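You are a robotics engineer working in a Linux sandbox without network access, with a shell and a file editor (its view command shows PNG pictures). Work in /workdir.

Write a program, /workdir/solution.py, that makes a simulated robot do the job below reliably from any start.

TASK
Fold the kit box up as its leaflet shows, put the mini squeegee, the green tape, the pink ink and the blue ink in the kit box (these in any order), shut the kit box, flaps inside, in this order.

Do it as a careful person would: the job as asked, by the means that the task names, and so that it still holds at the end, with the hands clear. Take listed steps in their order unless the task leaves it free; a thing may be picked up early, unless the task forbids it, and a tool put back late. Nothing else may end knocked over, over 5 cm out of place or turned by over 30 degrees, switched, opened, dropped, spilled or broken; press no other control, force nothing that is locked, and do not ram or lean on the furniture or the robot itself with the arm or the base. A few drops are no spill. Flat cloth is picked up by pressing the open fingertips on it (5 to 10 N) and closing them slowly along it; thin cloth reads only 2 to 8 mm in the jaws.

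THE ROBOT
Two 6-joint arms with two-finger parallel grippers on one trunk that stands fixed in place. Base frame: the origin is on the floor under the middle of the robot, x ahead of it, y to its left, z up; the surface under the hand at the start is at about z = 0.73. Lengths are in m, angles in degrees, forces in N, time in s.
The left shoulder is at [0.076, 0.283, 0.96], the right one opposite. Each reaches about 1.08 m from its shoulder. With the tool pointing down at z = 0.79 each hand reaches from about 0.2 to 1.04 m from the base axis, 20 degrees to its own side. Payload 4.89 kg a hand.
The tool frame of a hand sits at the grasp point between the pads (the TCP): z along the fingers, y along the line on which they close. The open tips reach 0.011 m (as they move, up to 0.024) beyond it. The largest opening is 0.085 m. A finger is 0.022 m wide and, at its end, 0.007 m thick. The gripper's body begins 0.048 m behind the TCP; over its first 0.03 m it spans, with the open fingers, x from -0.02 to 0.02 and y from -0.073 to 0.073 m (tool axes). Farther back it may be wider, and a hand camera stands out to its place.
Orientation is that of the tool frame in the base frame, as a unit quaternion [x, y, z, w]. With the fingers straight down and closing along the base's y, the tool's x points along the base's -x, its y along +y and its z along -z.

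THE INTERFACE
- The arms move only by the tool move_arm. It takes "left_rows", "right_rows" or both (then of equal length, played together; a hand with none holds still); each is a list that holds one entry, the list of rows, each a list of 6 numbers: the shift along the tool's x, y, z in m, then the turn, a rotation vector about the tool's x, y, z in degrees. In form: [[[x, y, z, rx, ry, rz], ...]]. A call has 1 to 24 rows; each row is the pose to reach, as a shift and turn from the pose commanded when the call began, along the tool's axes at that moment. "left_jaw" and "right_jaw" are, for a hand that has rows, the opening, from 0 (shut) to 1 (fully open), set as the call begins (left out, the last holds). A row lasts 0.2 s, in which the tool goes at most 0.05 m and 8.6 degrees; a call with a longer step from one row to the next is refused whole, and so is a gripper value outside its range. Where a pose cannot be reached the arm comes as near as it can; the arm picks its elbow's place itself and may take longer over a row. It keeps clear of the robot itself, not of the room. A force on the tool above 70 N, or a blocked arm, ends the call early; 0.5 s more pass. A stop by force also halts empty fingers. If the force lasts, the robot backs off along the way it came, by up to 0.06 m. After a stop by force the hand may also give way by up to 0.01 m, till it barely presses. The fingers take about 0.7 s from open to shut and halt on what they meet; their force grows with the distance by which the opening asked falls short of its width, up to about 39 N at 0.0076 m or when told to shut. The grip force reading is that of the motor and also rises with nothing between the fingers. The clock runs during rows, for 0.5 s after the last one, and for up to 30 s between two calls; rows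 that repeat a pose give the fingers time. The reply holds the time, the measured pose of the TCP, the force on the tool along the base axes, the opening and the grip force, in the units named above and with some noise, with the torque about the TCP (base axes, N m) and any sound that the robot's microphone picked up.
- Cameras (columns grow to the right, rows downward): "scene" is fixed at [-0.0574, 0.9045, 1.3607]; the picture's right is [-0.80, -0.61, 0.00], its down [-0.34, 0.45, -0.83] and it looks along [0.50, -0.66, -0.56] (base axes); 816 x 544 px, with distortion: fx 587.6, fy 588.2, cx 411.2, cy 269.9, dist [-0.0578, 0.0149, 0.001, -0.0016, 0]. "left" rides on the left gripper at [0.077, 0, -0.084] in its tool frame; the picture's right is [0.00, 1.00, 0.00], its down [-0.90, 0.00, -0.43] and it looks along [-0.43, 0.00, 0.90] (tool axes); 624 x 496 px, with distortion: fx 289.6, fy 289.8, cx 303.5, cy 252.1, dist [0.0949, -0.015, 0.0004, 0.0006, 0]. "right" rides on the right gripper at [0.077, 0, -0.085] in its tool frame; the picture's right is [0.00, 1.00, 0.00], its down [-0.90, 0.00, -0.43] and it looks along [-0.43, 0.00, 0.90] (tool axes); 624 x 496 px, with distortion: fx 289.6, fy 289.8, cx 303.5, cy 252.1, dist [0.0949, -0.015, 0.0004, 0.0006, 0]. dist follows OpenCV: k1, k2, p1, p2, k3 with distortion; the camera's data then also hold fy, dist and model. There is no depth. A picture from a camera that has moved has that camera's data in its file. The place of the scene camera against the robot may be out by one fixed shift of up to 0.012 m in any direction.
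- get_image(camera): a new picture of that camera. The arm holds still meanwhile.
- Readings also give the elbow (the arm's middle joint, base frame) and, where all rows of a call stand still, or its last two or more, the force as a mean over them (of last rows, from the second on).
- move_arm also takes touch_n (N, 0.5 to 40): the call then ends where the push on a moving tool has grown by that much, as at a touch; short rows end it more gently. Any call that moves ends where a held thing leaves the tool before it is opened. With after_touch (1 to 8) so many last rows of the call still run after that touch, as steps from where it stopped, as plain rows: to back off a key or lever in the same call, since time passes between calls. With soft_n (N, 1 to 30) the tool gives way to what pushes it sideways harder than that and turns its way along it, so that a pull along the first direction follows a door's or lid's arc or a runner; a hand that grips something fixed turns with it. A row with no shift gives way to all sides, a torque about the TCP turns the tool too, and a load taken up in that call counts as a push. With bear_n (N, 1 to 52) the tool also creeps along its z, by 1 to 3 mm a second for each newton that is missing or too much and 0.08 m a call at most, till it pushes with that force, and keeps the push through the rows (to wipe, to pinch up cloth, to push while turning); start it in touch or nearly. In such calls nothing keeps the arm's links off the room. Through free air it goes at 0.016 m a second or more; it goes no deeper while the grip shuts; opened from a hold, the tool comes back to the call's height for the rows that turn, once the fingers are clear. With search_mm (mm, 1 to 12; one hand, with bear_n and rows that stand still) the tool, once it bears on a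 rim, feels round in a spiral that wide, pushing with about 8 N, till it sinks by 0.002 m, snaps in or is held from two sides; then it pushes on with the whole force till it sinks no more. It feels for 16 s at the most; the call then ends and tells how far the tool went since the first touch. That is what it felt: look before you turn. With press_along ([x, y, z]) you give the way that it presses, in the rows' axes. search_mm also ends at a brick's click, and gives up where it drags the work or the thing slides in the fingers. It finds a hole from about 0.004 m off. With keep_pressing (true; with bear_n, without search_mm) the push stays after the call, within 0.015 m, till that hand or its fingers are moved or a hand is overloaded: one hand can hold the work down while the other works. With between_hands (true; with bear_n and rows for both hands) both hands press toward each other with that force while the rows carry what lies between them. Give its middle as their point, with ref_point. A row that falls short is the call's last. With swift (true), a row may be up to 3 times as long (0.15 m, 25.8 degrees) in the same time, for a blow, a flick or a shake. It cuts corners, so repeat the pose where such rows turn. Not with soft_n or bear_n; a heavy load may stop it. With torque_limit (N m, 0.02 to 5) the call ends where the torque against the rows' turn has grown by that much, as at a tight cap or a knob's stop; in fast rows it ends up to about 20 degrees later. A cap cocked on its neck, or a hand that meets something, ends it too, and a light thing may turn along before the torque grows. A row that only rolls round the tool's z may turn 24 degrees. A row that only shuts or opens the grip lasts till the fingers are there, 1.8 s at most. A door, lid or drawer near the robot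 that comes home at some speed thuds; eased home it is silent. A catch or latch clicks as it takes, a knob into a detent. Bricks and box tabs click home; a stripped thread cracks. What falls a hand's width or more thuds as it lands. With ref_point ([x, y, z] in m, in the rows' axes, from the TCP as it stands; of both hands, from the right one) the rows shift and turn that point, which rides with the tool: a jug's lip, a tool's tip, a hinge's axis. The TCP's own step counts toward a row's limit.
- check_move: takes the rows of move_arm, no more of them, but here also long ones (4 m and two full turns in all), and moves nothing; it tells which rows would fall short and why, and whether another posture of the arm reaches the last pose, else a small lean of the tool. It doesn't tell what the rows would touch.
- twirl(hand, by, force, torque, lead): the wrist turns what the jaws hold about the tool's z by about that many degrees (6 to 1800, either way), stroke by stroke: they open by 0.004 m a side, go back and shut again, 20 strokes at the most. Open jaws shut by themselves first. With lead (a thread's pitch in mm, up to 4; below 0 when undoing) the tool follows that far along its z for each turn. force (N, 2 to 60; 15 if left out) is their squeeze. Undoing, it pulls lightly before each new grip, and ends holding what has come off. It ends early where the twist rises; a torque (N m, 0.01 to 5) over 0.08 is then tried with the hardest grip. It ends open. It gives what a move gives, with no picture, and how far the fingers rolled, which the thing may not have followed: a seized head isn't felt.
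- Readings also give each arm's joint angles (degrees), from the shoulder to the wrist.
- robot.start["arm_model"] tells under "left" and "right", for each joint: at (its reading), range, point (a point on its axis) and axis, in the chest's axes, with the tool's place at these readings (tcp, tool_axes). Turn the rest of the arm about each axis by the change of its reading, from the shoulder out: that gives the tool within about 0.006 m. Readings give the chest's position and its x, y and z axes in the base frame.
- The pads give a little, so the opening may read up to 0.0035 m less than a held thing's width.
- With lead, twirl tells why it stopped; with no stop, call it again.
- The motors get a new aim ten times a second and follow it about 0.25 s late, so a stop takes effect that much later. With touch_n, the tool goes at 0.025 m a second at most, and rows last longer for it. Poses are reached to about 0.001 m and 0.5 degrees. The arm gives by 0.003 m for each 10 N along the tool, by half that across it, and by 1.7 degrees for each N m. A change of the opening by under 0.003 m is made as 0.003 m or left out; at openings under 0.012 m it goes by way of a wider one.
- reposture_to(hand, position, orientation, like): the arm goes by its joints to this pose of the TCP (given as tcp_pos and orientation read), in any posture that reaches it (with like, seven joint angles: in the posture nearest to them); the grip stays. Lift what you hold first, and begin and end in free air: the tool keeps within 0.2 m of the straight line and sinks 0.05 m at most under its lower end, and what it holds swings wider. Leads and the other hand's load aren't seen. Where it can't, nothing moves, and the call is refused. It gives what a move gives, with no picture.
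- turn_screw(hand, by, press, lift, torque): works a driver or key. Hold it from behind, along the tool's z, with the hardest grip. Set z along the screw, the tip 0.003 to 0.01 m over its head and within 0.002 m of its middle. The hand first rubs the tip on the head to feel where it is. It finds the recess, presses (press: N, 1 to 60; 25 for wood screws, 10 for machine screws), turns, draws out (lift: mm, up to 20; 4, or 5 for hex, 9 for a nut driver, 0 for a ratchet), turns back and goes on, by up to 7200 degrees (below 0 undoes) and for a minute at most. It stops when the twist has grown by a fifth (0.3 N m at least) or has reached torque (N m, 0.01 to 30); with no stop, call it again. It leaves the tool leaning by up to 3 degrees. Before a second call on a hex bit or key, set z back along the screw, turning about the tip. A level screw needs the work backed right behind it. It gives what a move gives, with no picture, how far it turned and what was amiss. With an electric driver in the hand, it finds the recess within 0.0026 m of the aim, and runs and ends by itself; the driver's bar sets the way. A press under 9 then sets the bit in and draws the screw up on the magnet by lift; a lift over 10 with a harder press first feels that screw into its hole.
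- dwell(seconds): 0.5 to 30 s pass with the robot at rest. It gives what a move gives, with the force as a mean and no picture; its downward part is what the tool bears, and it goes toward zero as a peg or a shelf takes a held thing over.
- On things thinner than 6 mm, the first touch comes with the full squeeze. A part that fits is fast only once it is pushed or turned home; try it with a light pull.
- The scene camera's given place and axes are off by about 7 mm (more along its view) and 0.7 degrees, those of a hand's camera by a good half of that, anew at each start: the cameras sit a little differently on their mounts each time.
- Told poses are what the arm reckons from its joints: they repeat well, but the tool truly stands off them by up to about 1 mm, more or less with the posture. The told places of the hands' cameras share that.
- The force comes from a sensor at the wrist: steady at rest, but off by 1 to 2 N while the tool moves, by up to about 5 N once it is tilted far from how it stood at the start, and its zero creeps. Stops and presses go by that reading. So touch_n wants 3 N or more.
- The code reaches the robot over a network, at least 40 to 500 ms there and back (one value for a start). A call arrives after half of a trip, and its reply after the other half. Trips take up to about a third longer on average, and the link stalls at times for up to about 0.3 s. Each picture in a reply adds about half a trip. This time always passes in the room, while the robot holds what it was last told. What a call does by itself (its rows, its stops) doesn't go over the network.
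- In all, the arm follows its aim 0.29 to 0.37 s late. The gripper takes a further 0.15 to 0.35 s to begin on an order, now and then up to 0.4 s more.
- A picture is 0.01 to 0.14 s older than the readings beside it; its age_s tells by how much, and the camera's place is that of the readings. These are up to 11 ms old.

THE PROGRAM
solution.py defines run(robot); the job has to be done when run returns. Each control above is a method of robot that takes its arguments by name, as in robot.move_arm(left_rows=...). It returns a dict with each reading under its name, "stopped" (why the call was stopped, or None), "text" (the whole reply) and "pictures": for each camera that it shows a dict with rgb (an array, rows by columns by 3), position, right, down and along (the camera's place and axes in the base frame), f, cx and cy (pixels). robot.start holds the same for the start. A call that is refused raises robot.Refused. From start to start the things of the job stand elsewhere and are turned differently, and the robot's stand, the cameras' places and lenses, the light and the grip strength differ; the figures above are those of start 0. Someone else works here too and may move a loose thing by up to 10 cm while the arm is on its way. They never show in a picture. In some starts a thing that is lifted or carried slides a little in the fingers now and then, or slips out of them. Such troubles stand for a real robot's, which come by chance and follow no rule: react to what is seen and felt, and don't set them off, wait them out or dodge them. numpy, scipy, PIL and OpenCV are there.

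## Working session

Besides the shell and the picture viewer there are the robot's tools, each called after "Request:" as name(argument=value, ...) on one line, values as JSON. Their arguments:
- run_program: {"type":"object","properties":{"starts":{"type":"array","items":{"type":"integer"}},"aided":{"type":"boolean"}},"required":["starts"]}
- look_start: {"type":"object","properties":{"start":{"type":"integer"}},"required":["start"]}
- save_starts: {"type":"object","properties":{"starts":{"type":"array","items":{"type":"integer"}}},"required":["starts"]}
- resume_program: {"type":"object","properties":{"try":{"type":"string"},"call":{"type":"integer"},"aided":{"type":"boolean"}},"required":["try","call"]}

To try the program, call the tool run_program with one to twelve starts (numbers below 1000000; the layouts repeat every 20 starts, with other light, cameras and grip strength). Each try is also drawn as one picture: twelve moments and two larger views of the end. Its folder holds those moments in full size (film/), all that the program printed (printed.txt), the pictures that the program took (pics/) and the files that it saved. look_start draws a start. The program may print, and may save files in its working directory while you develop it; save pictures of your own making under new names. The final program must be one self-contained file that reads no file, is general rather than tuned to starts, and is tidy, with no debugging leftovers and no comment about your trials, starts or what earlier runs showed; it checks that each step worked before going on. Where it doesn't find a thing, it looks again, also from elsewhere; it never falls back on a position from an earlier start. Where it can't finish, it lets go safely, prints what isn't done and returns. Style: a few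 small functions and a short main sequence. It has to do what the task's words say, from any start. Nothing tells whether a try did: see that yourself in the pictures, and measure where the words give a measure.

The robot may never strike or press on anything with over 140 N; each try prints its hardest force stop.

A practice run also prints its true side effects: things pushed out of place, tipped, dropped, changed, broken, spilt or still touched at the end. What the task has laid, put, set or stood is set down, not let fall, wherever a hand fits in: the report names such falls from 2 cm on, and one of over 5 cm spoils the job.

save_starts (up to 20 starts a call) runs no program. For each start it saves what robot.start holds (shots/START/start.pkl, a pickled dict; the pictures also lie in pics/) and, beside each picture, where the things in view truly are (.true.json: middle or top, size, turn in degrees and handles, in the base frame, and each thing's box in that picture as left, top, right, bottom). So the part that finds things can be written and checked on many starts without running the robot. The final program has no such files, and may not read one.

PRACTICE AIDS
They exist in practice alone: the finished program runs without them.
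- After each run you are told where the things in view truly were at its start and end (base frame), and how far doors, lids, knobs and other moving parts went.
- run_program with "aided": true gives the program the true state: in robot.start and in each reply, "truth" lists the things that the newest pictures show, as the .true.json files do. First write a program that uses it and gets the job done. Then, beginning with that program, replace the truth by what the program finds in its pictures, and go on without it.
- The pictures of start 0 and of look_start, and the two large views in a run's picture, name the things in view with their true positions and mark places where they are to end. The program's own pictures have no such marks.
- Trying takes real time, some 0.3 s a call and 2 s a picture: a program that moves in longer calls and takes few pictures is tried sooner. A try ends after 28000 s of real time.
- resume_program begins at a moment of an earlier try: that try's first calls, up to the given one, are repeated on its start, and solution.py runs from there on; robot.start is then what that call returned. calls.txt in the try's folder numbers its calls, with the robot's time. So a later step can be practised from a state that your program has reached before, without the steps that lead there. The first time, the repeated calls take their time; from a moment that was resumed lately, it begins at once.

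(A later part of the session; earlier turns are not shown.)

View /workdir/runs/104_start249/film.png

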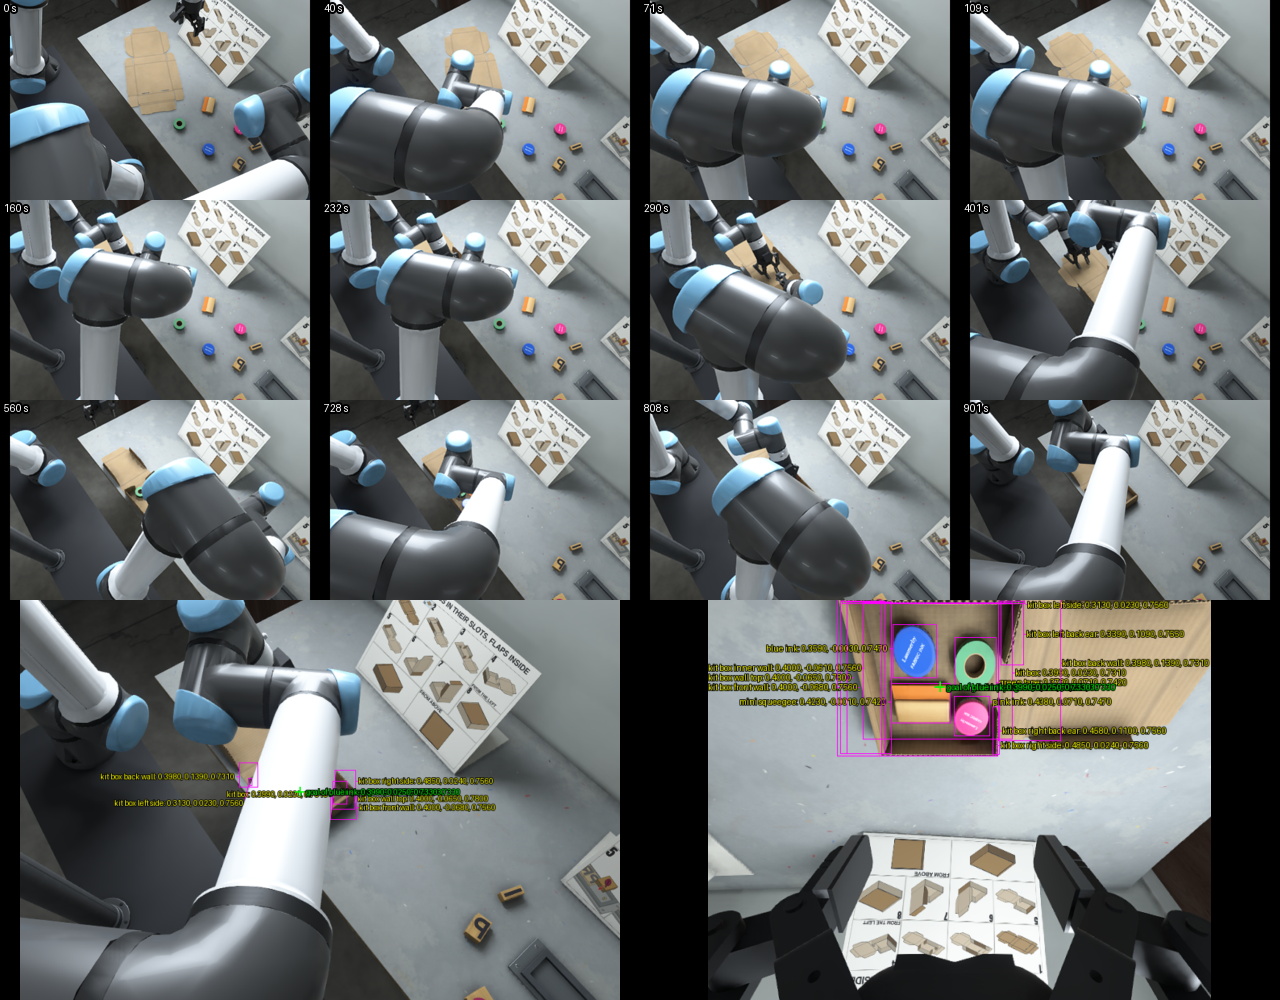

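```bash
cd /workdir; cat solution.py | sed -n 1,620p
```

```text
"""Fold the kit box, put the four things in and shut it.

The hand cameras find the blank and the things. Whatever is in the way is put aside, and the
blank is slid to where both arms can work. One hand pins the card while the other bends each
panel past its place, as the creases spring back. A picture after each step shows if it worked.

Lengths are in mm and angles in degrees. The box frame has its origin on the table under
the middle of the box floor, y toward the lid and z up.
"""
import re
from collections import namedtuple
from contextlib import suppress

import cv2
import numpy as np
from scipy.optimize import least_squares
from scipy.spatial.transform import Rotation

HANDS = ('left', 'right')
UP = np.array([0., 0., 1.])
TIP = 23.7                      # how far the shut fingertips reach beyond the TCP
HALF = 11.                      # half the width of a finger
CAMERA = (77., 0., -85.)        # place of a hand's camera, in the tool's axes
TABLE_Z = 730.                  # height of the table top
LOWEST = -.5                    # the least level, from there, at which a finger feels the table
CARD = 3.                       # thickness of the card
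SIDE_X, END_Y = 86.5, 91.7      # creases round the box floor
RIM = 51.1                      # height of the rolled front wall


class Failed(Exception):
    """A step did not work."""


# ---------------------------------------------------------------- geometry

def vec(*values):
    return np.array(values, float)


def sin(angle):
    return np.sin(np.radians(angle))


def cos(angle):
    return np.cos(np.radians(angle))


def bearing(direction):
    return np.degrees(np.arctan2(direction[1], direction[0]))


def turned(axis, angle):
    return Rotation.from_rotvec(np.multiply(axis, angle), degrees=True).as_matrix()


def tool(heading, lean_x=0., lean_y=0.):
    """Fingers down and the camera toward heading, then the wrist leant toward +x and +y."""
    upright = turned(UP, heading) @ np.diag([1., -1., -1.])
    return turned(vec(-lean_y, lean_x, 0), 1.) @ upright


def finger_reach(opening):
    """How far the fingertips reach beyond the TCP at this opening."""
    return np.interp(opening, [0, 21, 42, 64, 85], [TIP, 24, 22, 18, 11])


class Frame:
    """A place and a turn on the table."""

    def __init__(self, x, y, yaw=0.):
        self.origin, self.yaw, self.axes = vec(x, y, TABLE_Z), yaw, turned(UP, yaw)

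    def toward(self, other, share):
        x, y, _ = self.origin + share * (other.origin - self.origin)
        return Frame(x, y, self.yaw + share * (other.yaw - self.yaw))

    def near(self, other, distance, angle=360.):
        return (np.linalg.norm(self.origin - other.origin) < distance
                and abs(self.yaw - other.yaw) < angle)

    def to_base(self, points):
        return np.asarray(points, float) @ self.axes.T + self.origin

    def to_local(self, points):
        return (np.asarray(points, float) - self.origin) @ self.axes

    def pose(self, point, axes, spot=(0, 0, TIP)):
        """The TCP pose that puts a spot of the hand (tool axes) at a point of this frame."""
        return self.to_base(point - axes @ np.asarray(spot, float)), self.axes @ axes


TABLE = Frame(0, 0)
FRONT_SPOT = Frame(390, 160)    # where both arms have room to fold the walls
LID_SPOT = Frame(395, 20)       # where both arms have room to work on the lid


# ---------------------------------------------------------------- the arms

def split(start, poses, counts):
    """The poses in between, with the given number of steps for each leg."""
    steps = []
    for (p0, r0), (p1, r1), count in zip([start] + poses, poses, counts):
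        twist = Rotation.from_matrix(r0.T @ r1).as_rotvec(degrees=True)
        steps += [(p0 + (p1 - p0) * k / count, r0 @ turned(twist, k / count))
                  for k in range(1, count + 1)]
    return steps


def the_safe_way_round(start, poses):
    """The same path, with a pose added halfway where the wrist might turn toward its stop."""
    path = [start]
    for pose in poses:
        headings = [bearing(axes[:, 0]) % 360 for _, axes in (path[-1], pose)]
        if np.ptp(headings) > 140:
            path.append(((path[-1][0] + pose[0]) / 2, tool(np.mean(headings))))
        path.append(pose)
    return path[1:]


def gap(one, other):
    """Distance and angle between two poses."""
    return (np.linalg.norm(one[0] - other[0]),
            np.degrees(Rotation.from_matrix(one[1].T @ other[1]).magnitude()))


def row(start, pose):
    shift = start[1].T @ (pose[0] - start[0]) / 1000
    twist = Rotation.from_matrix(start[1].T @ pose[1]).as_rotvec(degrees=True)
    return [float(value) for value in (*shift, *twist)]


class Rig:
    """The robot, moved by poses in the base frame."""

    def __init__(self, robot):
        self.robot, self.reading, self.clicks = robot, robot.start, 0
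        self.aim = {hand: self.pose(hand) for hand in HANDS}
        self.mount, self.white = {hand: np.zeros(6) for hand in HANDS}, {}
        self.box, self.laden = None, False

    def pose(self, hand):
        return (1000 * vec(*self.reading[hand + '_tcp_pos']),
                Rotation.from_quat(self.reading[hand + '_orientation']).as_matrix())

    def spot(self, hand, spot=(0, 0, TIP)):
        position, axes = self.pose(hand)
        return position + axes @ np.asarray(spot, float)

    def force(self, hand):
        return vec(*self.reading[hand + '_wrist_force'])

    def opening(self, hand):
        return 1000 * self.reading[hand + '_grip_width']

    def wait(self, seconds):
        self.reading = self.robot.dwell(seconds=seconds)

    def play(self, steps, options):
        """One call of the arms. Returns how many of the steps are done."""
        rows = {hand + '_rows': [[row(self.aim[hand], pose) for pose in poses]]
                for hand, poses in steps.items()}
        self.reading = self.robot.move_arm(**rows, **options)
        text = self.reading['text']
        self.clicks += sum(heard.count('click') for heard in re.findall('heard:.*', text))
        cut_short = self.reading['stopped'] or 'out of reach' in text
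        for hand, poses in steps.items():
            self.aim[hand] = self.pose(hand) if cut_short else poses[-1]
            if 'bear_n' in options and not cut_short:
                position, axes = poses[-1]
                self.aim[hand] = vec(*position[:2], self.pose(hand)[0][2]), axes
        if 'out of reach' in text:
            raise Failed('a hand cannot reach its place')
        stop = re.search(r'stopped in row (\d+)', text)
        return int(stop.group(1)) - 1 if stop else len(poses)

    def move_both(self, paths, step=45., turn=8., laden=False, **options):
        """Follow the paths. Returns whether a touch, or the loss of a load, ended them."""
        for _ in range(40):
            legs = [[gap(*leg) for leg in zip([self.aim[hand]] + poses, poses)]
                    for hand, poses in paths.items()]
            counts = np.ceil((np.array(legs) / (step, turn)).max(axis=(0, 2)) + 1e-6).astype(int)
            paths = {hand: split(self.aim[hand], poses, counts) for hand, poses in paths.items()}
            done = self.play({hand: poses[:24] for hand, poses in paths.items()}, options)
            why = self.reading['stopped']
            if why and 'left the tool' not in why:
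                if 'touch_n' in options and 'limit' not in why:
                    return True
                raise Failed('a hand was stopped: ' + why)
            if why and laden:
                return True
            if done >= counts.sum():
                return False
            paths = {hand: poses[done:] for hand, poses in paths.items()}
        raise Failed('a move keeps being stopped')

    def move(self, hand, poses, opening=None, **options):
        if opening is not None:
            options[hand + '_jaw'] = opening / 85
        return self.move_both({hand: list(poses)}, **options)

    def travel(self, hand, poses, opening=None):
        """A move that ends at rest in free air, where the aim is matched to the reading."""
        self.move(hand, the_safe_way_round(self.aim[hand], poses) + [poses[-1]] * 2, opening)
        self.aim[hand] = self.pose(hand)

    def reaches(self, hand, poses):
        rows = {hand + '_rows': [[row(self.aim[hand], pose) for pose in poses]]}
        return 'every row is in reach' in self.robot.check_move(**rows)['text']

    def grip(self, hand, opening):
        self.move(hand, [self.aim[hand]] * 4, opening)

    def press(self, hand, force, poses=None, **options):
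        """Bear straight down, and go on doing so until this hand moves again."""
        down = [float(value) for value in self.aim[hand][1].T @ -UP]
        self.move(hand, poses or [self.aim[hand]] * 3, bear_n=force, keep_pressing=True,
                  press_along=down, **options)

    def feel(self, hand, pose):
        """Come down past a pose that should just touch. Returns how much higher the hand stops."""
        position, axes = pose
        self.move(hand, [(position + height * UP, axes) for height in (15, 5, 5)])
        free = self.pose(hand)[0][2]
        self.move(hand, [(position - 2.3 * UP, axes)] * 2, step=1.2)
        return self.pose(hand)[0][2] - free + 5

    def rise(self, hand, height, opening=None):
        """Go straight up until the fingertips are that high over the table."""
        position, axes = self.aim[hand]
        lift = max(0., TABLE_Z + height - self.spot(hand)[2])
        self.travel(hand, [(position + lift * UP, axes)], opening)


# ---------------------------------------------------------------- pictures

CELL = 2.                       # size of a cell in a map of the table
MAP_X, MAP_Y = np.meshgrid(np.arange(150., 810., CELL), np.arange(-520., 740., CELL), indexing='ij')
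MAP_CORNER = vec(MAP_X[0, 0], MAP_Y[0, 0])


def map_cells(points):
    """Columns and rows in the map, of points in the base frame."""
    return (np.asarray(points)[..., :2] - MAP_CORNER)[..., ::-1] / CELL


def draw(shapes, margin=0.):
    """A map of polygons in the base frame, grown by a margin."""
    mask = np.zeros(MAP_X.shape, np.uint8)
    for shape in shapes:
        cv2.fillPoly(mask, [np.int32(map_cells(shape) * 16)], 1, shift=4)
    return room(mask) <= margin


def room(mask):
    """How far each cell of a map is from the mask."""
    return CELL * cv2.distanceTransform(np.uint8(mask == 0), cv2.DIST_L2, 5)


def read_map(values, points):
    columns, rows = np.int32(np.round(map_cells(points))).T
    return values[np.clip(rows, 0, values.shape[0] - 1), np.clip(columns, 0, values.shape[1] - 1)]


class Picture:
    """A picture of a hand camera. A mount is a shift and a turn of the camera, in its own axes."""

    def __init__(self, data, mount, white):
        self.position = 1000 * vec(*data['position'])
        self.axes = np.array([data['right'], data['down'], data['along']], float)
        self.focal, self.centre = vec(data['f'], data['fy']), vec(data['cx'], data['cy'])
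        self.lens, self.mount = data['dist'], mount
        self.rgb = np.asarray(data['rgb'], np.float32) / np.float32(white)

    def eye(self):
        return self.position + self.mount[:3] @ self.axes

    def project(self, points):
        seen = (points - self.eye()) @ self.axes.T @ turned(self.mount[3:], 1.)
        depth = np.maximum(seen[..., 2], 1.)
        x, y = np.clip(seen[..., 0] / depth, -2, 2), np.clip(seen[..., 1] / depth, -2, 2)
        k1, k2, p1, p2, k3 = self.lens
        rr = x * x + y * y
        spread = np.minimum(rr, 2.5)
        gain = 1 + spread * (k1 + spread * (k2 + spread * k3))
        across = x * gain + 2 * p1 * x * y + p2 * (rr + 2 * x * x)
        down = y * gain + 2 * p2 * x * y + p1 * (rr + 2 * y * y)
        return self.centre + self.focal * np.stack([across, down], -1)

    def at(self, points):
        """The colours in front of a grid of points; black outside the picture."""
        return cv2.remap(self.rgb, np.float32(self.project(points)), None, cv2.INTER_LINEAR)

    def from_above(self, height=0.):
        """A map of the colours, true to scale at that height over the table."""
        return self.at(np.stack([MAP_X, MAP_Y, np.full_like(MAP_X, TABLE_Z + height)], -1))


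def tint(rgb):
    """How much browner than the table a colour is: about 0.18 for card."""
    return (rgb[..., 0] - rgb[..., 2]) / (rgb[..., 0] + rgb[..., 2] + .05)


def brown(rgb):
    """Red less blue: about 0.35 for card in the light, and near 0 for the table, floor or hand."""
    return rgb[..., 0] - rgb[..., 2]


def table_colour(data):
    """The colour of the table in a picture that shows much of it."""
    rgb = np.float32(data['rgb'][:300]).reshape(-1, 3)
    rgb = rgb[rgb.max(1) > .6 * np.median(rgb.max(1))]
    tints = tint(rgb)
    return np.median(rgb[np.abs(tints - np.percentile(tints, 25)) < .03], 0)


def look(rig, hand, poses):
    """Take a picture, with the jaws open, at the end of this path."""
    rig.travel(hand, poses, opening=85)
    data = rig.robot.get_image(camera=hand)['pictures'][hand]
    if hand not in rig.white:
        rig.white[hand] = table_colour(data)
    return Picture(data, rig.mount[hand], rig.white[hand])


# ---------------------------------------------------------------- finding the box

def mirrored(half):
    half = np.array([(x, y, 0) for x, y in half], float)
    return np.vstack([half, half[::-1] * (-1, 1, 1)])


BLANK = mirrored(((81, -194), (84, -148.5), (123, -148.5), (133, -128), (135, -88), (135, 88),
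                  (133, 123.5), (123, 143.5), (84, 146), (104, 157), (116, 172), (122, 190),
                  (122, 291), (82, 306), (77, 312.5), (66, 352.8)))
TRAY = mirrored(((89, -93), (89, 90)))
# Straight stretches of the outline on the side x > 0: start, end and height.
FRONT_EDGES = (((0, -193), (26, -193), CARD), ((32, -195.8), (62, -195.8), CARD),
               ((81.2, -189), (83.7, -153), CARD))
SIDE_EDGES = (((93, -148.6), (119, -148.6), CARD), ((133, -124), (133, -94), CARD),
              ((134.8, -84), (134.8, 84), CARD), ((133, 94), (133, 120), CARD))
LID_EDGES = (((122, 195), (122, 287), CARD), ((118, 292.5), (87, 304.5), CARD),
             ((75.8, 317), (67.2, 348.5), CARD), ((62, 352.8), (0, 352.8), CARD))
BLANK_EDGES = FRONT_EDGES + SIDE_EDGES + LID_EDGES
WALL_EDGES = (((0, -93.4), (78, -93.4), 50.5), ((88, -80), (88, 80), 50))


def match_shape(pictures, shape, height):
    """Where a shape best fits the card in the pictures, or None."""
    maps = [picture.from_above(height)[::2, ::2] for picture in pictures]
    votes = sum(np.clip((tint(rgb) - .1) * 20, -1, 1) * (rgb.max(-1) > .4) for rgb in maps)
    half = int(np.abs(shape).max() / (2 * CELL)) + 15
    card = np.pad(np.float32(np.clip(votes, -1, 1)), half)
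    best, found = .5, None
    for yaw in range(-44, 45, 2):
        corners = (shape @ turned(UP, yaw).T)[:, 1::-1] / (2 * CELL) + half
        inside = np.zeros((2 * half + 1, 2 * half + 1), np.float32)
        cv2.fillPoly(inside, [np.int32(corners * 16)], 1, shift=4)
        template = 2 * inside - cv2.dilate(inside, np.ones((11, 11)))
        scores = cv2.matchTemplate(card, template, cv2.TM_CCORR) / np.abs(template).sum()
        peak = np.unravel_index(scores.argmax(), scores.shape)
        if scores[peak] > best:
            best, found = scores[peak], Frame(MAP_X[::2, ::2][peak], MAP_Y[::2, ::2][peak], yaw)
    return found


def edge_points(edges, spacing=6.):
    """Points on top of the edges and of their mirror images, and the way out of the card there."""
    points, normals = [], []
    for start, end, height in edges:
        along = vec(*end) - start
        length = np.linalg.norm(along)
        for point in np.linspace(start, end, int(length / spacing) + 1):
            for side in (1, -1):
                points.append((side * point[0], point[1], height))
                normals.append((side * along[1] / length, -along[0] / length, 0))
    return np.array(points), np.array(normals)


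def find_edges(picture, box, points, normals, search):
    """Where the card ends near each point. Returns the points found, their normals and pixels."""
    facing = ((box.to_local(picture.eye()) - points) * normals).sum(1) > 0
    points = np.where(facing[:, None], points * (1, 1, .06), points)
    offsets = np.arange(-search - 6, search + 4.01, .25)
    lines = points[:, None] + offsets[:, None] * normals[:, None]
    colours = np.mean([picture.at(box.to_base(lines + aside * np.cross(UP, normals)[:, None]))
                       for aside in range(-3, 4)], 0)
    profile = brown(colours)
    inner, outer = profile[:, :12].mean(1), profile[:, -6:].mean(1)
    card = profile > (outer + np.where(points[:, 2] > CARD, .3, .5) * (inner - outer))[:, None]
    ends = offsets[-1] + .125 - .25 * card[:, ::-1].argmax(1)
    good = ((inner > .12) & (outer < .4 * inner) & (outer > -.1) & (np.abs(ends) < search + 1)
            & (colours[:, -6:].max(-1).min(1) > .3))
    pixels = picture.project(box.to_base(points + ends[:, None] * normals))
    return points[good], normals[good], pixels[good]


def misfit(picture, box, points, normals, pixels):
    """By how many pixels each edge lies beside the place where it should be."""
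    here = picture.project(box.to_base(points))
    along = picture.project(box.to_base(points + np.cross(UP, normals))) - here
    along /= np.linalg.norm(along, axis=1, keepdims=True) + 1e-9
    return ((pixels - here) * along[:, ::-1] * (-1, 1)).sum(1)


def splayed(points, normals, splay):
    """The points, with those on top of the side walls moved outward."""
    return points + splay * normals * (1, 0, 0) * (points[:, 2:] > CARD)


def fit_edges(pictures, box, edges, calibrate=False):
    """The box, fitted to these edges, or None. Can fit the mount of the camera as well."""
    points, normals = edge_points(edges)
    mount, splay = pictures[0].mount, 0.

    def residuals(values):
        if calibrate:
            mount[:] = values[4:]
        errors = [misfit(picture, Frame(*values[:3]), splayed(p, n, values[3]), n, pixels)
                  for picture, (p, n, pixels) in zip(pictures, found)]
        return np.concatenate(errors + [values[3:] / (4, 4, 4, 4, .5, .5, .5)[:len(values) - 3]])

    for search in (12, 6, 4, 4):
        found = [find_edges(picture, box, points, normals, search) for picture in pictures]
        if (np.abs(np.vstack([edge[1] for edge in found])[:, :2]) > .8).sum(0).min() < 4:
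            return None
        start = np.r_[box.origin[:2], box.yaw, splay, mount if calibrate else []]
        values = least_squares(residuals, start, loss='soft_l1', f_scale=.4).x
        box, splay = Frame(*values[:3]), values[3]
    return box if np.median(np.abs(residuals(values))) < 1 else None


def shows_card(picture, box, start, end):
    """Whether card is seen along this line of the box frame."""
    colours = picture.at(box.to_base(np.linspace(start, end, 20))[None])[0]
    return np.mean((tint(colours) > .11) & (brown(colours) > .12)) > .25


# ---------------------------------------------------------------- finding the things

# Hue and least saturation of the coloured part, its size, its height and the depth of its side;
# then the size of the whole thing, the height of the fingertips on it and its place in the box.
Thing = namedtuple('Thing', 'hue saturation patch height side size grip place')
THINGS = {
    'green tape': Thing(140, .2, (52, 52), 19, 10, (52, 52), 5, (-24, 48)),
    'pink ink': Thing(330, .2, (50, 50), 28, 10, (50, 50), 16, (40, 48)),
    'mini squeegee': Thing(22, .57, (80, 18), 12, 0, (80, 50), 4, (24, -24)),
    'blue ink': Thing(222, .25, (50, 50), 28, 10, (50, 50), 16, (-40, -25)),
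}


def is_round(thing):
    return thing.size[0] == thing.size[1]


def paled_by_glare(thing):
    return thing._replace(saturation=.8 * thing.saturation)


def footprint(thing, frame):
    x, y = np.divide(thing.size, 2)
    if is_round(thing):
        return frame.to_base([(x * cos(a), y * sin(a), 0) for a in range(0, 360, 20)])
    return frame.to_base(mirrored(((x, -y), (x, y))))


def find_thing(picture, thing):
    """Where the thing lies, by the patch of its colour that has the right size, or None."""
    rgb = picture.from_above(thing.height)
    hue, saturation, value = cv2.split(cv2.cvtColor(rgb, cv2.COLOR_RGB2HSV))
    mask = ((np.abs((hue - thing.hue + 180) % 360 - 180) < 22) & (saturation > thing.saturation)
            & (saturation * value > .2))
    cleaning = cv2.MORPH_CLOSE if is_round(thing) else cv2.MORPH_OPEN
    mask = cv2.morphologyEx(np.uint8(mask), cleaning, np.ones((3, 3)))
    best, found = 12., None
    for contour in cv2.findContours(mask, cv2.RETR_EXTERNAL, cv2.CHAIN_APPROX_NONE)[0]:
        corners = cv2.boxPoints(cv2.minAreaRect(contour))[:, ::-1] * CELL + MAP_CORNER
        across, along = sorted(np.diff(corners[:3], axis=0), key=np.linalg.norm)
        error = np.abs(np.linalg.norm([along, across], axis=1) + CELL - thing.patch).max()
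        if error < best:
            eye, middle = picture.eye(), corners.mean(0)
            middle += (middle - eye[:2]) * thing.side / 2 / (eye[2] - TABLE_Z)
            best, found = error, Frame(*middle, bearing(along))
    return found if found is None or is_round(thing) else with_handle(picture, thing, found)


def with_handle(picture, thing, blade):
    """The whole squeegee, from its blade: the wooden handle lies on one side of it."""
    def wood(side):
        points = [[(x, side * y, 18) for x in range(-35, 36, 5)] for y in range(13, 40, 3)]
        return np.minimum(brown(picture.at(blade.to_base(points))), .4).mean()

    shift = max((1, -1), key=wood) * (thing.size[1] - thing.patch[1]) / 2
    return Frame(*blade.to_base((0, shift, 0))[:2], blade.yaw)


def open_table(picture, known, box):
    """Map of the plain table round the box, counting the known things in with it."""
    rgb = cv2.blur(picture.from_above(), (2, 2))
    light = rgb.mean(-1)
    rough = cv2.morphologyEx(light, cv2.MORPH_GRADIENT, np.ones((3, 3)))
    plain = known | (np.ptp(rgb, axis=-1) < .15 * light) & (light > .5) & (rough < .13 * light)
    _, labels, stats, _ = cv2.connectedComponentsWithStats(np.uint8(~plain))
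    specks = stats[:, [cv2.CC_STAT_WIDTH, cv2.CC_STAT_HEIGHT]].max(1) * CELL < 22
    labels = cv2.connectedComponents(np.uint8(room(~plain & ~specks[labels]) > 9))[1]
    return room(labels == read_map(labels, box.origin)) <= 9


def best_sighting(pictures, thing):
    """Where the thing lies by the nearest picture that shows it, or None."""
    seen = [(np.linalg.norm(picture.eye() - frame.origin), frame)
            for picture in pictures if (frame := find_thing(picture, thing))]
    return min(seen, key=lambda sighting: sighting[0])[1] if seen else None


class Survey:
    """What lies where on the table."""

    def __init__(self, pictures, box):
        self.things = {name: frame for name, thing in THINGS.items()
                       if (frame := best_sighting(pictures, thing))}
        known = draw([box.to_base(BLANK)] + self.footprints(), 14)
        self.clutter = ~np.any([open_table(picture, known, box) for picture in pictures], 0)
        self.tall = (room(room(~self.clutter) > 45) < 50) & (MAP_X > 500)
        self.clutter |= draw([box.to_base(TRAY)], 16) & ~draw([box.to_base(TRAY * .92)])

    def footprints(self, but=None):
        return [footprint(THINGS[name], frame)
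                for name, frame in self.things.items() if name != but]

    def obstacles(self, but):
        return self.clutter | draw(self.footprints(but))


# ---------------------------------------------------------------- folding

def hold_down(rig, hand, box, y, lean):
    """Pin the card to the table with both fingertips, the wrist leaning out of the way."""
    axes, spot = tool(90, 0, lean), (HALF * np.sign(lean), 0, 22)
    rig.travel(hand, [box.pose((0, y, 110), axes, spot)], opening=42)
    rig.move(hand, [box.pose((0, y, 9), axes, spot)])
    rig.press(hand, 45)
    if abs(box.to_local(rig.spot(hand, spot))[2] - CARD) > 5:
        raise Failed('the card is not where it was to be held')


def edge_finger(box, crease, outward, axes):
    """Poses of the finger's leading edge, by distance out from a crease and by height."""
    crease, outward = vec(*crease, 0), vec(*outward, 0)
    spot = (-HALF * np.sign(axes[:, 0] @ outward), 0, TIP)
    lean = np.degrees(np.arcsin(abs(axes[2, 1])))
    corner = 3 * sin(lean) + 4 * (1 - cos(lean))
    return lambda out, up: box.pose(crease + out * outward + (up + corner) * UP, axes, spot)


def way_to_edge(rig, hand, at, width):
    """Feel the level of the table beside a panel. Returns it, and a path to the panel's edge.

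    A finger that is past the table goes by the top of the card, and sinks only at the card's edge.
    """
    level = rig.feel(hand, at(width + 5, 0))
    if level > LOWEST - 1:
        level = max(level, LOWEST)
        path = ((5, .3), (5, .3), (0, .3))
    else:
        rig.move(hand, [at(width + 5, 15)])
        level = max(rig.feel(hand, at(width - 15, CARD)), LOWEST - 1)
        rig.move(hand, [at(width - 15, 15), at(width + 5, 15)])
        path = ((5, 1.5), (5, 1.5), (-1, 1.5), (-1, -1.5), (-1, -1.5))
    return level, [at(width + out, level + up) for out, up in path]


def pry_up(rig, hand, at, width, push, dip=0.):
    """Push on the edge of a flat panel and carry it upward by friction. Returns the table's level.

    An arm that pushes toward the trunk gives way upward; the dip makes up for that.
    """
    rig.travel(hand, [at(width + 5, 90)], opening=0)
    level, path = way_to_edge(rig, hand, at, width)
    low = level + .3 - dip
    rig.move(hand, path + [at(width - push, low)], step=3)
    rig.move(hand, [at(width * cos(a) - push, low + (width - 3) * sin(a)) for a in range(0, 45, 4)])
    return level


def fold_panel(rig, hand, at, width, angle, push=9., dip=0.):
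    """Pry a flat panel up, take it lower down and hold it at an angle until the crease has set."""
    low = pry_up(rig, hand, at, width, push, dip) + 1.8
    rig.move(hand, [at(width + 5, 30), at(width + 5, 8), at(width + 5, low)])
    rig.move(hand, [at((width - 5) * cos(a) - 2, max(low, width * sin(a) - 10))
                    for a in range(10, 61, 5)])
    reach = .79 * width
    arc = [at(reach * cos(a) + 1.5 * sin(a), 1.5 + reach * sin(a) - 1.5 * cos(a))
           for a in (40, 55, *range(70, angle, 10), angle)]
    rig.move(hand, arc[2:])
    rig.wait(5)
    rig.move(hand, arc[-2::-1] + [at(reach, 100)])


def fold_side(rig, box, side):
    axes = tool(180, 0, -20)
    rig.travel('right', [box.pose((100 * side, -130, 110), axes)])
    at = edge_finger(box, (SIDE_X * side, -5), (side, 0), axes)
    fold_panel(rig, 'right', at, 48.5, 150, dip=2.5 * (side > 0))
    rig.move('right', [box.pose((100 * side, -130, 110), axes)])


def fold_wing(rig, box, side):
    axes = tool(180, 0, -22)
    rig.travel('right', [box.pose((100 * side, 80, 100), axes)])
    at = edge_finger(box, (82 * side, 215), (side, 0), axes)
    fold_panel(rig, 'right', at, 40, 165, dip=2.5 * (side > 0))
    rig.move('right', [box.pose((100 * side, 80, 100), axes)])


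def fold_ear(rig, box, side, end, wall_angle):
    """Sweep an ear round its upright crease, well past square."""
    normal, flat = vec(side * sin(wall_angle), 0, 0), vec(0, end, 0)
    crease = vec(side * (SIDE_X + 12 * cos(wall_angle)), end * 88.2, 0)
```

```bash
cd /workdir; cat solution.py | sed -n 620,1200p
```

```text
    def at(angle, height=12, clear=11.5):
        along = flat * cos(angle) - normal * sin(angle)
        outside = normal * cos(angle) + flat * sin(angle)
        return box.pose(crease + 38 * along + clear * outside + height * UP, tool(180, 0, -10))

    rig.travel('right', [at(0, 92, 30)], opening=0)
    rig.move('right', [at(0, 12, 30)] + [at(a) for a in (*range(0, 155, 15), 155)])
    rig.wait(4)
    rig.move('right', [at(145), at(135), at(135, 92)])


def crease_front(rig, box):
    """Crease the inner wall far over, then the front wall square."""
    axes = tool(270, -10)
    at = edge_finger(box, (0, -143), (0, -1), axes)
    pry_up(rig, 'right', at, 50, 6)
    rig.move('right', [at(*p) for p in ((20, 38), (12, 38), (5, 36), (-5, 33), (-15, 29),
                                        (-25, 23), (-32, 19))], step=6)
    rig.wait(4)
    rig.move('right', [at(0, 40), at(20, 70)])
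    fold_panel(rig, 'right', edge_finger(box, (0, -END_Y), (0, -1), axes), 56.4, 92, push=7)


def straddle(box, y, z, opening, lean=0.):
    """The right hand astride the front wall, by the place of its outer fingertip."""
    middle = (-30, y + opening / 2 * cos(lean), z + opening / 2 * sin(lean))
    return box.pose(middle, tool(180, 0, -lean), (0, 0, finger_reach(opening)))


def roll_front(rig, box):
    """One finger stands the front wall up while the other turns the inner wall over the ears."""
    rig.travel('right', [straddle(box, -200, 110, 85), straddle(box, -170, 80, 85, 40)], opening=85)
    rig.move('right', [straddle(box, -140, 38, 85, 40)])
    rig.move('right', [straddle(box, -93, 42, 85, 40)], step=8)
    for opening in (74, 63, 52, 42, 32):
        rig.move('right', [straddle(box, -93, 42, opening, 40)], opening)
    for z, lean in ((42, 25), (40, 10), (36, 0), (28, 0), (20, 0), (12, 0)):
        rig.move('right', [straddle(box, -93, z, 32, lean)], step=4, turn=4)
    for opening in (24, 18, 13, 9):
        rig.move('right', [straddle(box, -93, 12, opening)] * 2, opening)
    rig.grip('right', 0)


def seat_tabs(rig, box):
    """While the right hand squeezes the roll, the left pushes its tabs down into their slots."""
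    axes = tool(90, 22, 0)
    rig.rise('left', 110)
    rig.travel('left', [box.pose((62, 0, 100), axes), box.pose((62, -86, 70), axes)], opening=0)
    for z in range(52, 24, -3):
        rig.move('left', [box.pose((62, -86, z), axes)] * 2, step=4)
        if rig.force('left')[2] > 53:
            break
    for opening in (11, 0):
        rig.grip('right', opening)
    rig.move('left', [box.pose((62, -86, 75), axes), box.pose((62, 40, 120), axes)])


def lock_front(rig, box):
    """Roll the front wall over the ears and push until both tabs have clicked into their slots."""
    rig.clicks = 0
    roll_front(rig, box)
    for _ in range(3):
        seat_tabs(rig, box)
        if rig.clicks >= 2:
            break
    rig.grip('right', 30)
    rig.rise('right', 110)
    rig.travel('right', [box.pose((0, -160, 200), tool(180))])
    hold_down(rig, 'left', box, 10, 30)


# ---------------------------------------------------------------- the lid

def rim_pose(box, lean, z=RIM):
    """The right fingertip on top of the front wall, overhanging its inner face."""
    return box.pose((0, -END_Y, z), tool(270, 0, -lean), (5.5, 0, TIP))


def hold_rim(rig, box):
    rig.travel('right', [rim_pose(box, 35, 110)], opening=0)
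    rig.move('right', [rim_pose(box, 35, RIM + 5)])
    rig.press('right', 25)


def rock_on_rim(rig, box, lean):
    spot, axes = vec(5.5, 0, TIP), rim_pose(box, lean)[1]
    position, now = rig.aim['right']
    rig.press('right', 25, [(position + (now - axes) @ spot, axes)], turn=4)


def lid_finger(box, y, z, lean=0.):
    return box.pose((0, y, z), tool(90, 0, lean), (-HALF, 0, TIP))


def behind_lid(box, angles):
    """The left finger under the far edge of the lid, as lid and back wall rise together."""
    return [box.pose((0, END_Y + 222 * cos(a), 222 * sin(a)), tool(90, 0, np.clip(55 - a, 0, 35)),
                     (-HALF, 0, TIP - 25)) for a in angles]


def get_behind_lid(rig, box, angle):
    position, axes = behind_lid(box, [angle])[0]
    position = position + box.axes @ (0, 45, 0)
    rig.travel('left', [(vec(*position[:2], TABLE_Z + 260), tool(90)), (position, axes)], opening=0)


def on_lid(box, angle, reach=120.):
    """The left finger on the outside of the lid; angle is 90 upright and 180 shut."""
    y = END_Y + reach * cos(angle) + 1.5 * sin(angle)
    z = 49.4 + reach * sin(angle) - 1.5 * cos(angle)
    return lid_finger(box, y, z, np.clip((angle - 110) / 2, 0, 20))


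def fold_flap(rig, box):
    """The flap is only bent square: left springy, it is what keeps the lid shut."""
    rig.travel('left', [lid_finger(box, 360, 110)])
    hold_down(rig, 'right', box, 170, -30)
    fold_panel(rig, 'left', edge_finger(box, (0, 312.5), (0, 1), tool(90, -10)), 40, 100, dip=.8)


def lift_lid(rig, box):
    """Take the far wing and lift the lid off the table, so that a finger gets behind it."""
    def at(angle, above=0.):
        along, across, up = (vec(0, cos(angle + a), sin(angle + a)) for a in (0, 90, 65))
        point = vec(82, END_Y, 1.5) + 151 * along + 12 * across + above * up
        return box.pose(point, tool(90, 0, 25 - angle))

    hold_rim(rig, box)
    rig.travel('left', [at(0, 80)], opening=42)
    rig.move('left', [at(0)])
    rig.grip('left', 0)
    rig.move('left', [at(a) for a in range(5, 56, 5)])
    rig.wait(3)
    rig.move('left', [at(a) for a in (45, 35, 28)])
    rig.grip('left', 42)
    rig.move('left', [at(28, 80), lid_finger(box, 300, 240), lid_finger(box, 360, 220)])


def raise_back_wall(rig, box):
    hold_rim(rig, box)
    get_behind_lid(rig, box, 12)
    rig.move('left', behind_lid(box, (12, 16, 20, 25, 30, 35, 40, 50, 60, 70, 80, 90, 96)), step=25)
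    rig.wait(4)
    rig.move('left', behind_lid(box, (80, 70, 60, 50, 40, 30)) + [lid_finger(box, 350, 120)])


def shut_lid(rig, box):
    """The left finger brings the lid down; the right one holds the box and steers the flap in."""
    def ease_down(*angles):
        if rig.move('left', [on_lid(box, a) for a in angles], step=4, touch_n=35):
            rig.move('left', [on_lid(box, a) for a in (160, 140, 120, 100)], step=15)
            raise Failed('the lid is caught on something')

    hold_rim(rig, box)
    get_behind_lid(rig, box, 20)
    rig.move('left', behind_lid(box, (20, 30, 40, 50, 60, 70, 80, 90, 96)))
    rig.move('left', [on_lid(box, 105, 149), on_lid(box, 112, 135)]
             + [on_lid(box, a) for a in (120, 130, 140, 150, 155)], step=15)
    rock_on_rim(rig, box, 22)
    rock_on_rim(rig, box, 12)
    ease_down(160, 164, 168, 171)
    rock_on_rim(rig, box, 30)
    ease_down(175, 178)
    rig.wait(3)
    rig.rise('left', 150)


# ---------------------------------------------------------------- looking round

SURVEY_VIEWS = [TABLE.pose(eye, tool(180), CAMERA) for eye in ((320, -170, 545), (330, 200, 500))]
CLOSE_VIEWS = [TABLE.pose(eye, tool(heading), CAMERA) for eye, heading in
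               (((375, 275, 325), 135), ((400, 45, 385), 270), ((435, 120, 355), 330))]
OTHER_VIEWS = [TABLE.pose(eye, tool(225), CAMERA) for eye in ((480, -200, 450), (400, 50, 450))]


def stand_aside(rig):
    """Both hands up, and the left one out of the right camera's way."""
    for hand in HANDS:
        rig.rise(hand, 280)
    rig.travel('left', [TABLE.pose((500, 520, 310), tool(180))])


def look_round(rig, views):
    return [look(rig, 'right', [view]) for view in views]


def find_box(rig, shape, edges, pictures, calibrate=False):
    """Find the box anew in these pictures, or else in more of them."""
    for views in ([], OTHER_VIEWS, SURVEY_VIEWS):
        pictures = pictures * (views is not SURVEY_VIEWS) + look_round(rig, views)
        rough = match_shape(pictures, shape, edges[0][2])
        box = rough and fit_edges(pictures, rough, edges, calibrate)
        if box:
            rig.box = box
            return
    raise Failed('the kit box is not to be seen')


def survey_table(rig, pictures):
    """A survey from these pictures, and from more of them while a thing is missing."""
    for views in ([], OTHER_VIEWS[:1], OTHER_VIEWS[1:], CLOSE_VIEWS[1:2]):
        pictures = pictures + look_round(rig, views)
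        survey = Survey(pictures, rig.box)
        if len(survey.things) == len(THINGS):
            break
    return survey


def is_inside(box, frame):
    return np.abs(box.to_local(frame.origin)[:2]).max() < SIDE_X


# ---------------------------------------------------------------- moving the things

OVER_THINGS, OVER_WALLS = 38., 63.      # heights at which a thing is carried
LEANS = (0, -15, -28, 15)       # near the trunk, the arm only gets down with its wrist leaning


def grasp(thing, way, height, lean=0.):
    """The right hand on a thing that is at that height. The camera is toward the way's x."""
    tips = height + thing.grip + HALF * abs(sin(lean))
    return way.pose((0, 0, tips), tool(0, lean), (0, 0, finger_reach(thing.size[1])))


def ways_to_grasp(survey, name, frame):
    """Ways to have the hand on a thing there, each with a score for its room; the best first."""
    thing = THINGS[name]
    low, tall = room(survey.obstacles(name)), room(survey.tall)
    fingers = [(x, side * (thing.size[1] / 2 + y), 0)
               for side in (1, -1) for x in (-HALF, 0, HALF) for y in (8, 15)]
    body = [(x, side * y, 0)
            for side in (1, -1) for x, y in ((-55, 35), (-20, 73), (0, 73), (20, 73), (100, 0))]

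    def score(way):
        return (min(*read_map(low, way.to_base(fingers)), 12) / 12
                + min(*read_map(tall, way.to_base(body)), 30) / 15 - abs(way.yaw - 240) / 1000)

    lengthwise = [heading for heading in frame.yaw % 180 + vec(0, 180) if 95 < heading < 340]
    ways = [Frame(*frame.origin[:2], heading)
            for heading in (range(135, 316, 15) if is_round(thing) else lengthwise)]
    return sorted(((score(way), way) for way in ways), key=lambda scored: -scored[0])


def in_reach(rig, thing, ways, leans):
    """The first of these ways that the arm can take, and the lean that it needs."""
    for lean in leans:
        for _, way in ways:
            if rig.reaches('right', [grasp(thing, way, height, lean) for height in (170, 60, 0)]):
                return way, lean
    return None, 0


def drawn_in(pose):
    """The same pose, away from the trunk and from the tall things on the far side of the table."""
    position, axes = pose
    return vec(np.clip(position[0], 350, 480), *position[1:]), axes


def aim_at(rig, survey, name):
    """Look at the thing from close by. Returns the way to take it, if it is seen, and the lean."""
    thing, frame = THINGS[name], survey.things[name]
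    for _ in range(4):
        way, lean = in_reach(rig, thing, ways_to_grasp(survey, name, frame), LEANS)
        if way is None:
            raise Failed(f'the {name} is out of reach')
        above = grasp(thing, way, 170, lean)
        picture = look(rig, 'right', [drawn_in(above), above])
        frame = find_thing(picture, thing) or find_thing(picture, paled_by_glare(thing))
        if frame is None:
            break
        twist = 0 if is_round(thing) else (frame.yaw - way.yaw + 90) % 180 - 90
        if frame.near(way, 12) and abs(twist) < 12:
            return Frame(*frame.origin[:2], way.yaw + twist), lean
    return None, 0


def pick_up(rig, thing, way, lean):
    """Come down round the thing and grip it. Returns whether it is in the hand."""
    width = thing.size[1]
    floor, clear = (CARD, OVER_WALLS) if is_inside(rig.box, way) else (0, OVER_THINGS)
    rig.move('right', [grasp(thing, way, clear - thing.grip, lean)], opening=width + 16)
    if not rig.move('right', [grasp(thing, way, floor, lean)], step=8, touch_n=6):
        rig.grip('right', width - 9)
        rig.laden = abs(rig.opening('right') - width) < 5
        if not rig.laden:
            rig.grip('right', width + 16)
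    return rig.laden


def set_down(rig, thing, place, lean, height):
    """Carry the thing over at that height and lower it until it stands."""
    position, axes = rig.aim['right']
    above = grasp(thing, place, height, lean)
    lifted = vec(*position[:2], above[0][2]), axes
    floor = CARD if is_inside(rig.box, place) else 0
    path = [lifted, drawn_in(lifted), drawn_in(above), above]
    if not rig.move('right', path, step=30, laden=True):
        rig.move('right', [grasp(thing, place, floor - 2, lean)], step=8, touch_n=5, laden=True)
    rig.grip('right', thing.size[1] + 7)
    rig.laden = False


def transfer(rig, survey, name, place, height):
    """One go at bringing a thing to a place. The next survey shows whether it got there."""
    way, lean = aim_at(rig, survey, name)
    if way and pick_up(rig, THINGS[name], way, lean):
        set_down(rig, THINGS[name], place, lean, height)
    rig.rise('right', 130)
    rig.move('right', [drawn_in(rig.aim['right'])])


def free_place(rig, survey, name, zone):
    """The nearest spot outside the zone where there is room for the thing and the hand."""
    thing, (x, y, _) = THINGS[name], survey.things[name].origin
    least, ample = (30, 55) if is_round(thing) else (50, 62)
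    clearance = room(survey.obstacles(name))
    score = (np.minimum(clearance, ample) + np.minimum(room(survey.tall), 90) / 3
             - np.hypot(MAP_X - x, MAP_Y - y) / 25)
    score[(room(zone) < least) | (clearance < least + 4) | (MAP_Y < -380)] = -np.inf
    while np.isfinite(score.max()):
        peak = np.unravel_index(score.argmax(), score.shape)
        ways = ways_to_grasp(survey, name, Frame(MAP_X[peak], MAP_Y[peak], 90))
        place, _ = in_reach(rig, thing, ways[:2], leans=[0])
        if place:
            return place
        score[np.hypot(MAP_X - MAP_X[peak], MAP_Y - MAP_Y[peak]) < 25] = -np.inf
    raise Failed(f'there is no room to put the {name} aside')


# ---------------------------------------------------------------- making room

NOOK = mirrored(((110, -182), (110, -140)))     # room for a finger at the front of the blank


def work_zone(box, goal, shapes):
    """Where these shapes pass as the box slides to the goal, and where the hands will work."""
    stages = [box.toward(goal, share) for share in np.linspace(0, 1, 15)]
    return (draw([stage.to_base(shape) for stage in stages for shape in shapes], 10)
            | draw([LID_SPOT.to_base(mirrored(((175, -130), (175, 500))))]))


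def cage(hand, box, slack, height):
    """The left jaws round a corner of the flap, the right finger in the opposite nook."""
    out = vec(cos(53), sin(53), 0)
    if hand == 'right':
        return box.pose(vec(-91, -159.6, height) - slack * out, tool(270, 10))
    return box.pose(vec(66, 352.8, height) + (slack - 8) * out, tool(233), (0, 0, finger_reach(50)))


def slide_blank(rig, goal):
    """Take the blank lightly between both hands and slide it over the table."""
    box, low = rig.box, {}

    def move(*stages, **options):
        return rig.move_both({hand: [cage(hand, frame, slack, low[hand]) for frame, slack in stages]
                              for hand in HANDS}, **options)

    for hand, opening in (('right', 0), ('left', 50)):
        rig.travel(hand, [cage(hand, box, 9, 290), cage(hand, box, 9, 60)], opening)
        low[hand] = max(rig.feel(hand, cage(hand, box, 9, 0)), LOWEST) + .8
    path = [(box.toward(goal, share), -1) for share in np.linspace(0, 1, 11)]
    beside_the_card = max(low.values()) < CARD + .3
    if beside_the_card and not move((box, 9), (box, 9), (box, -1), step=3, touch_n=25):
        if not move(*path, step=12, turn=2, touch_n=25):
            move((goal, 8), step=4)
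    stand_aside(rig)


def slide_tray(rig, goal):
    """Take the box by its front wall and pull it over the table."""
    box = rig.box
    rig.travel('right', [straddle(box, -102, 110, 28), straddle(box, -102, 60, 28)], opening=28)
    rig.move('right', [straddle(box, -102, 32, 28)], step=8, touch_n=8)
    rig.grip('right', 0)
    if 3 < rig.opening('right') < 13:
        rig.move('right', [straddle(goal, -102, 32, 28)], step=15, turn=3)
    rig.grip('right', 24)
    stand_aside(rig)


def make_room(rig, goal, folded):
    """Put aside what is in the way, and slide the box to where both hands can work on it."""
    shape, edges = (TRAY, WALL_EDGES) if folded else (BLANK, BLANK_EDGES)
    slide = slide_tray if folded else slide_blank
    stand_aside(rig)
    for _ in range(16):
        pictures = look_round(rig, SURVEY_VIEWS)
        find_box(rig, shape, edges, pictures)
        survey = survey_table(rig, pictures)
        zone = work_zone(rig.box, goal, [shape] if folded else [shape, NOOK])
        in_way = [name for name, frame in survey.things.items()
                  if (draw([footprint(THINGS[name], frame)]) & zone).any()
                  and not (folded and is_inside(rig.box, frame))]
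        if in_way:
            name = max(in_way, key=lambda n: ways_to_grasp(survey, n, survey.things[n])[0][0])
            place = free_place(rig, survey, name, zone)
            transfer(rig, survey, name, place, OVER_WALLS if folded else OVER_THINGS)
        elif rig.box.near(goal, 15, 3):
            return
        else:
            slide(rig, goal)
    raise Failed('no room could be made for the box')


# ---------------------------------------------------------------- the stages of the job

# What is folded, the ends of a line where card is seen until it is, and how it is folded.
FRONT_FOLDS = (('right side', (121, -70, CARD), (121, 40, CARD), fold_side, 1),
               ('left side', (-121, -70, CARD), (-121, 40, CARD), fold_side, -1),
               ('left front ear', (-98, -112, 0), (-98, -135, 0), fold_ear, -1, -1, 82),
               ('right front ear', (98, -112, 0), (98, -135, 0), fold_ear, 1, -1, 82),
               ('inner wall', (-60, -137, CARD), (60, -137, CARD), crease_front),
               ('front wall', (-60, -101, 0), (60, -101, 0), lock_front))
BACK_FOLDS = (('left back ear', (-96, 115, 0), (-96, 138, 0), fold_ear, -1, 1, 89),
              ('right back ear', (96, 115, 0), (96, 138, 0), fold_ear, 1, 1, 89),
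              ('right wing', (109, 200, CARD), (109, 280, CARD), fold_wing, 1),
              ('left wing', (-109, 200, CARD), (-109, 280, CARD), fold_wing, -1))
LID_FOLDS = (('flap', (-50, 346, CARD), (50, 346, CARD), fold_flap),
             ('lid', (-50, 296, CARD), (50, 296, CARD), lift_lid),
             ('back wall', (-50, 250, CARD), (50, 250, CARD), raise_back_wall))
CLEAR_OF_A_SHUT_BOX = (((94, -75, RIM + 1), (94, -30, RIM + 1)),
                       ((-50, -99, RIM + 1), (50, -99, RIM + 1)),
                       ((-70, 135, 0), (0, 135, 0)))
TRAY_VIEW = ((0, -90, 330), tool(270), WALL_EDGES)


def measure(rig, eye, axes, edges, needed=True):
    """Look at the box from this place over it, and fit it anew. Returns the picture."""
    picture = look(rig, 'right', [rig.box.pose(eye, axes, CAMERA)])
    box = fit_edges([picture], rig.box, edges)
    if box is None and needed:
        raise Failed('the box is not where it was')
    rig.box = box or rig.box
    return picture


def view_in_place(rig, spot, folded, view):
    """Take a view that measures the box; if the box has strayed, find it and bring it back."""
    with suppress(Failed):
        picture = view()
        if rig.box.near(spot, 30, 6):
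            return picture
    make_room(rig, spot, folded)
    return view()


def view_tray(rig):
    return view_in_place(rig, LID_SPOT, True, lambda: measure(rig, *TRAY_VIEW))


def work_through(rig, picture, look_again, folds):
    """Make each fold, again if need be, until a picture shows that it has worked."""
    for what, start, end, fold, *arguments in folds:
        tries = 0
        while shows_card(picture, rig.box, start, end):
            if tries == 3:
                raise Failed(f'the {what} would not fold')
            fold(rig, rig.box, *arguments)
            picture, tries = look_again(), tries + 1


def lay_out(rig):
    stand_aside(rig)
    find_box(rig, BLANK, BLANK_EDGES, look_round(rig, SURVEY_VIEWS + CLOSE_VIEWS), calibrate=True)
    make_room(rig, FRONT_SPOT, folded=False)


def fold_front(rig):
    def look_again(needed=False):
        return measure(rig, (0, -110, 400), tool(180, 13, -12), FRONT_EDGES + LID_EDGES, needed)

    def hold_and_look():
        rig.travel('right', [rig.box.pose((0, -160, 300), tool(180))])
        hold_down(rig, 'left', rig.box, 10, 30)
        return look_again(needed=True)

    picture = view_in_place(rig, FRONT_SPOT, False, hold_and_look)
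    work_through(rig, picture, look_again, FRONT_FOLDS)


def fold_back(rig):
    def look_again(needed=False):
        return measure(rig, (0, 50, 400), tool(180, 13, -12), WALL_EDGES, needed)

    make_room(rig, LID_SPOT, folded=True)
    rig.travel('right', [rig.box.pose((0, 0, 300), tool(180))])
    hold_down(rig, 'left', rig.box, 235, 30)
    work_through(rig, look_again(needed=True), look_again, BACK_FOLDS)
    rig.rise('left', 110)


def raise_lid(rig):
    def look_again():
        rig.rise('right', 110)
        view_tray(rig)
        over_lid = rig.box.pose((0, 400, 340), tool(90), CAMERA)
        return look(rig, 'left', [lid_finger(rig.box, 360, 230), over_lid])

    work_through(rig, look_again(), look_again, LID_FOLDS)


def place_in(box, name):
    return Frame(*box.to_base((*THINGS[name].place, 0))[:2], box.yaw + 270)


def is_packed(box, name, frame):
    """Whether the thing lies at its place, clear of where the wings and the flap go."""
    corners = box.to_local(footprint(THINGS[name], frame))
    return frame.near(place_in(box, name), 14) and np.abs(corners[:, :2]).max() < 80


def pack(rig):
    for _ in range(12):
        survey = survey_table(rig, [view_tray(rig)] + look_round(rig, SURVEY_VIEWS[:1]))
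        unpacked = [name for name, frame in survey.things.items()
                    if not is_packed(rig.box, name, frame)]
        if not unpacked:
            break
        name = max(unpacked, key=lambda name: is_inside(rig.box, survey.things[name]))
        transfer(rig, survey, name, place_in(rig.box, name), OVER_WALLS)
    missing = unpacked + [name for name in THINGS if name not in survey.things]
    if missing:
        raise Failed('not in the box: ' + ', '.join(missing))


def shut(rig):
    view_tray(rig)
    shut_lid(rig, rig.box)
    stand_aside(rig)
    measure(rig, *TRAY_VIEW, needed=False)
    picture = look(rig, 'right', [rig.box.pose((-110, 20, 220), tool(180, -18), CAMERA)])
    rig.rise('right', 280)
    if any(shows_card(picture, rig.box, *line) for line in CLEAR_OF_A_SHUT_BOX):
        raise Failed('the lid is not down')


STAGES = (('lay the box out', lay_out),
          ('fold the front', fold_front),
          ('fold the back', fold_back),
          ('raise the lid', raise_lid),
          ('put the things in', pack),
          ('shut the box', shut))


def let_go(rig):
    """Set down what is in the hand, loosen both grips and lift the hands clear."""
    for hand in HANDS:
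        try:
            position, axes = rig.aim[hand] = rig.pose(hand)
            if rig.laden and hand == 'right':
                on_table = vec(*position[:2], TABLE_Z + TIP), axes
                rig.move(hand, [on_table], step=8, touch_n=5, laden=True)
                rig.laden = False
            rig.grip(hand, min(85, rig.opening(hand) + 14))
            rig.rise(hand, 200)
        except (Failed, rig.robot.Refused) as trouble:
            print(f'The {hand} hand could not get clear: {trouble}')


def attempt(rig, what, stage):
    for _ in range(3):
        try:
            stage(rig)
            return True
        except (Failed, rig.robot.Refused) as trouble:
            print(f'Could not {what}: {trouble}')
            let_go(rig)
    return False


def run(robot):
    rig = Rig(robot)
    for done, (what, stage) in enumerate(STAGES):
        if not attempt(rig, what, stage):
            print('Not done:', ', '.join(what for what, _ in STAGES[done:]))
            return
    print('The kit box is folded, packed and shut.')
```

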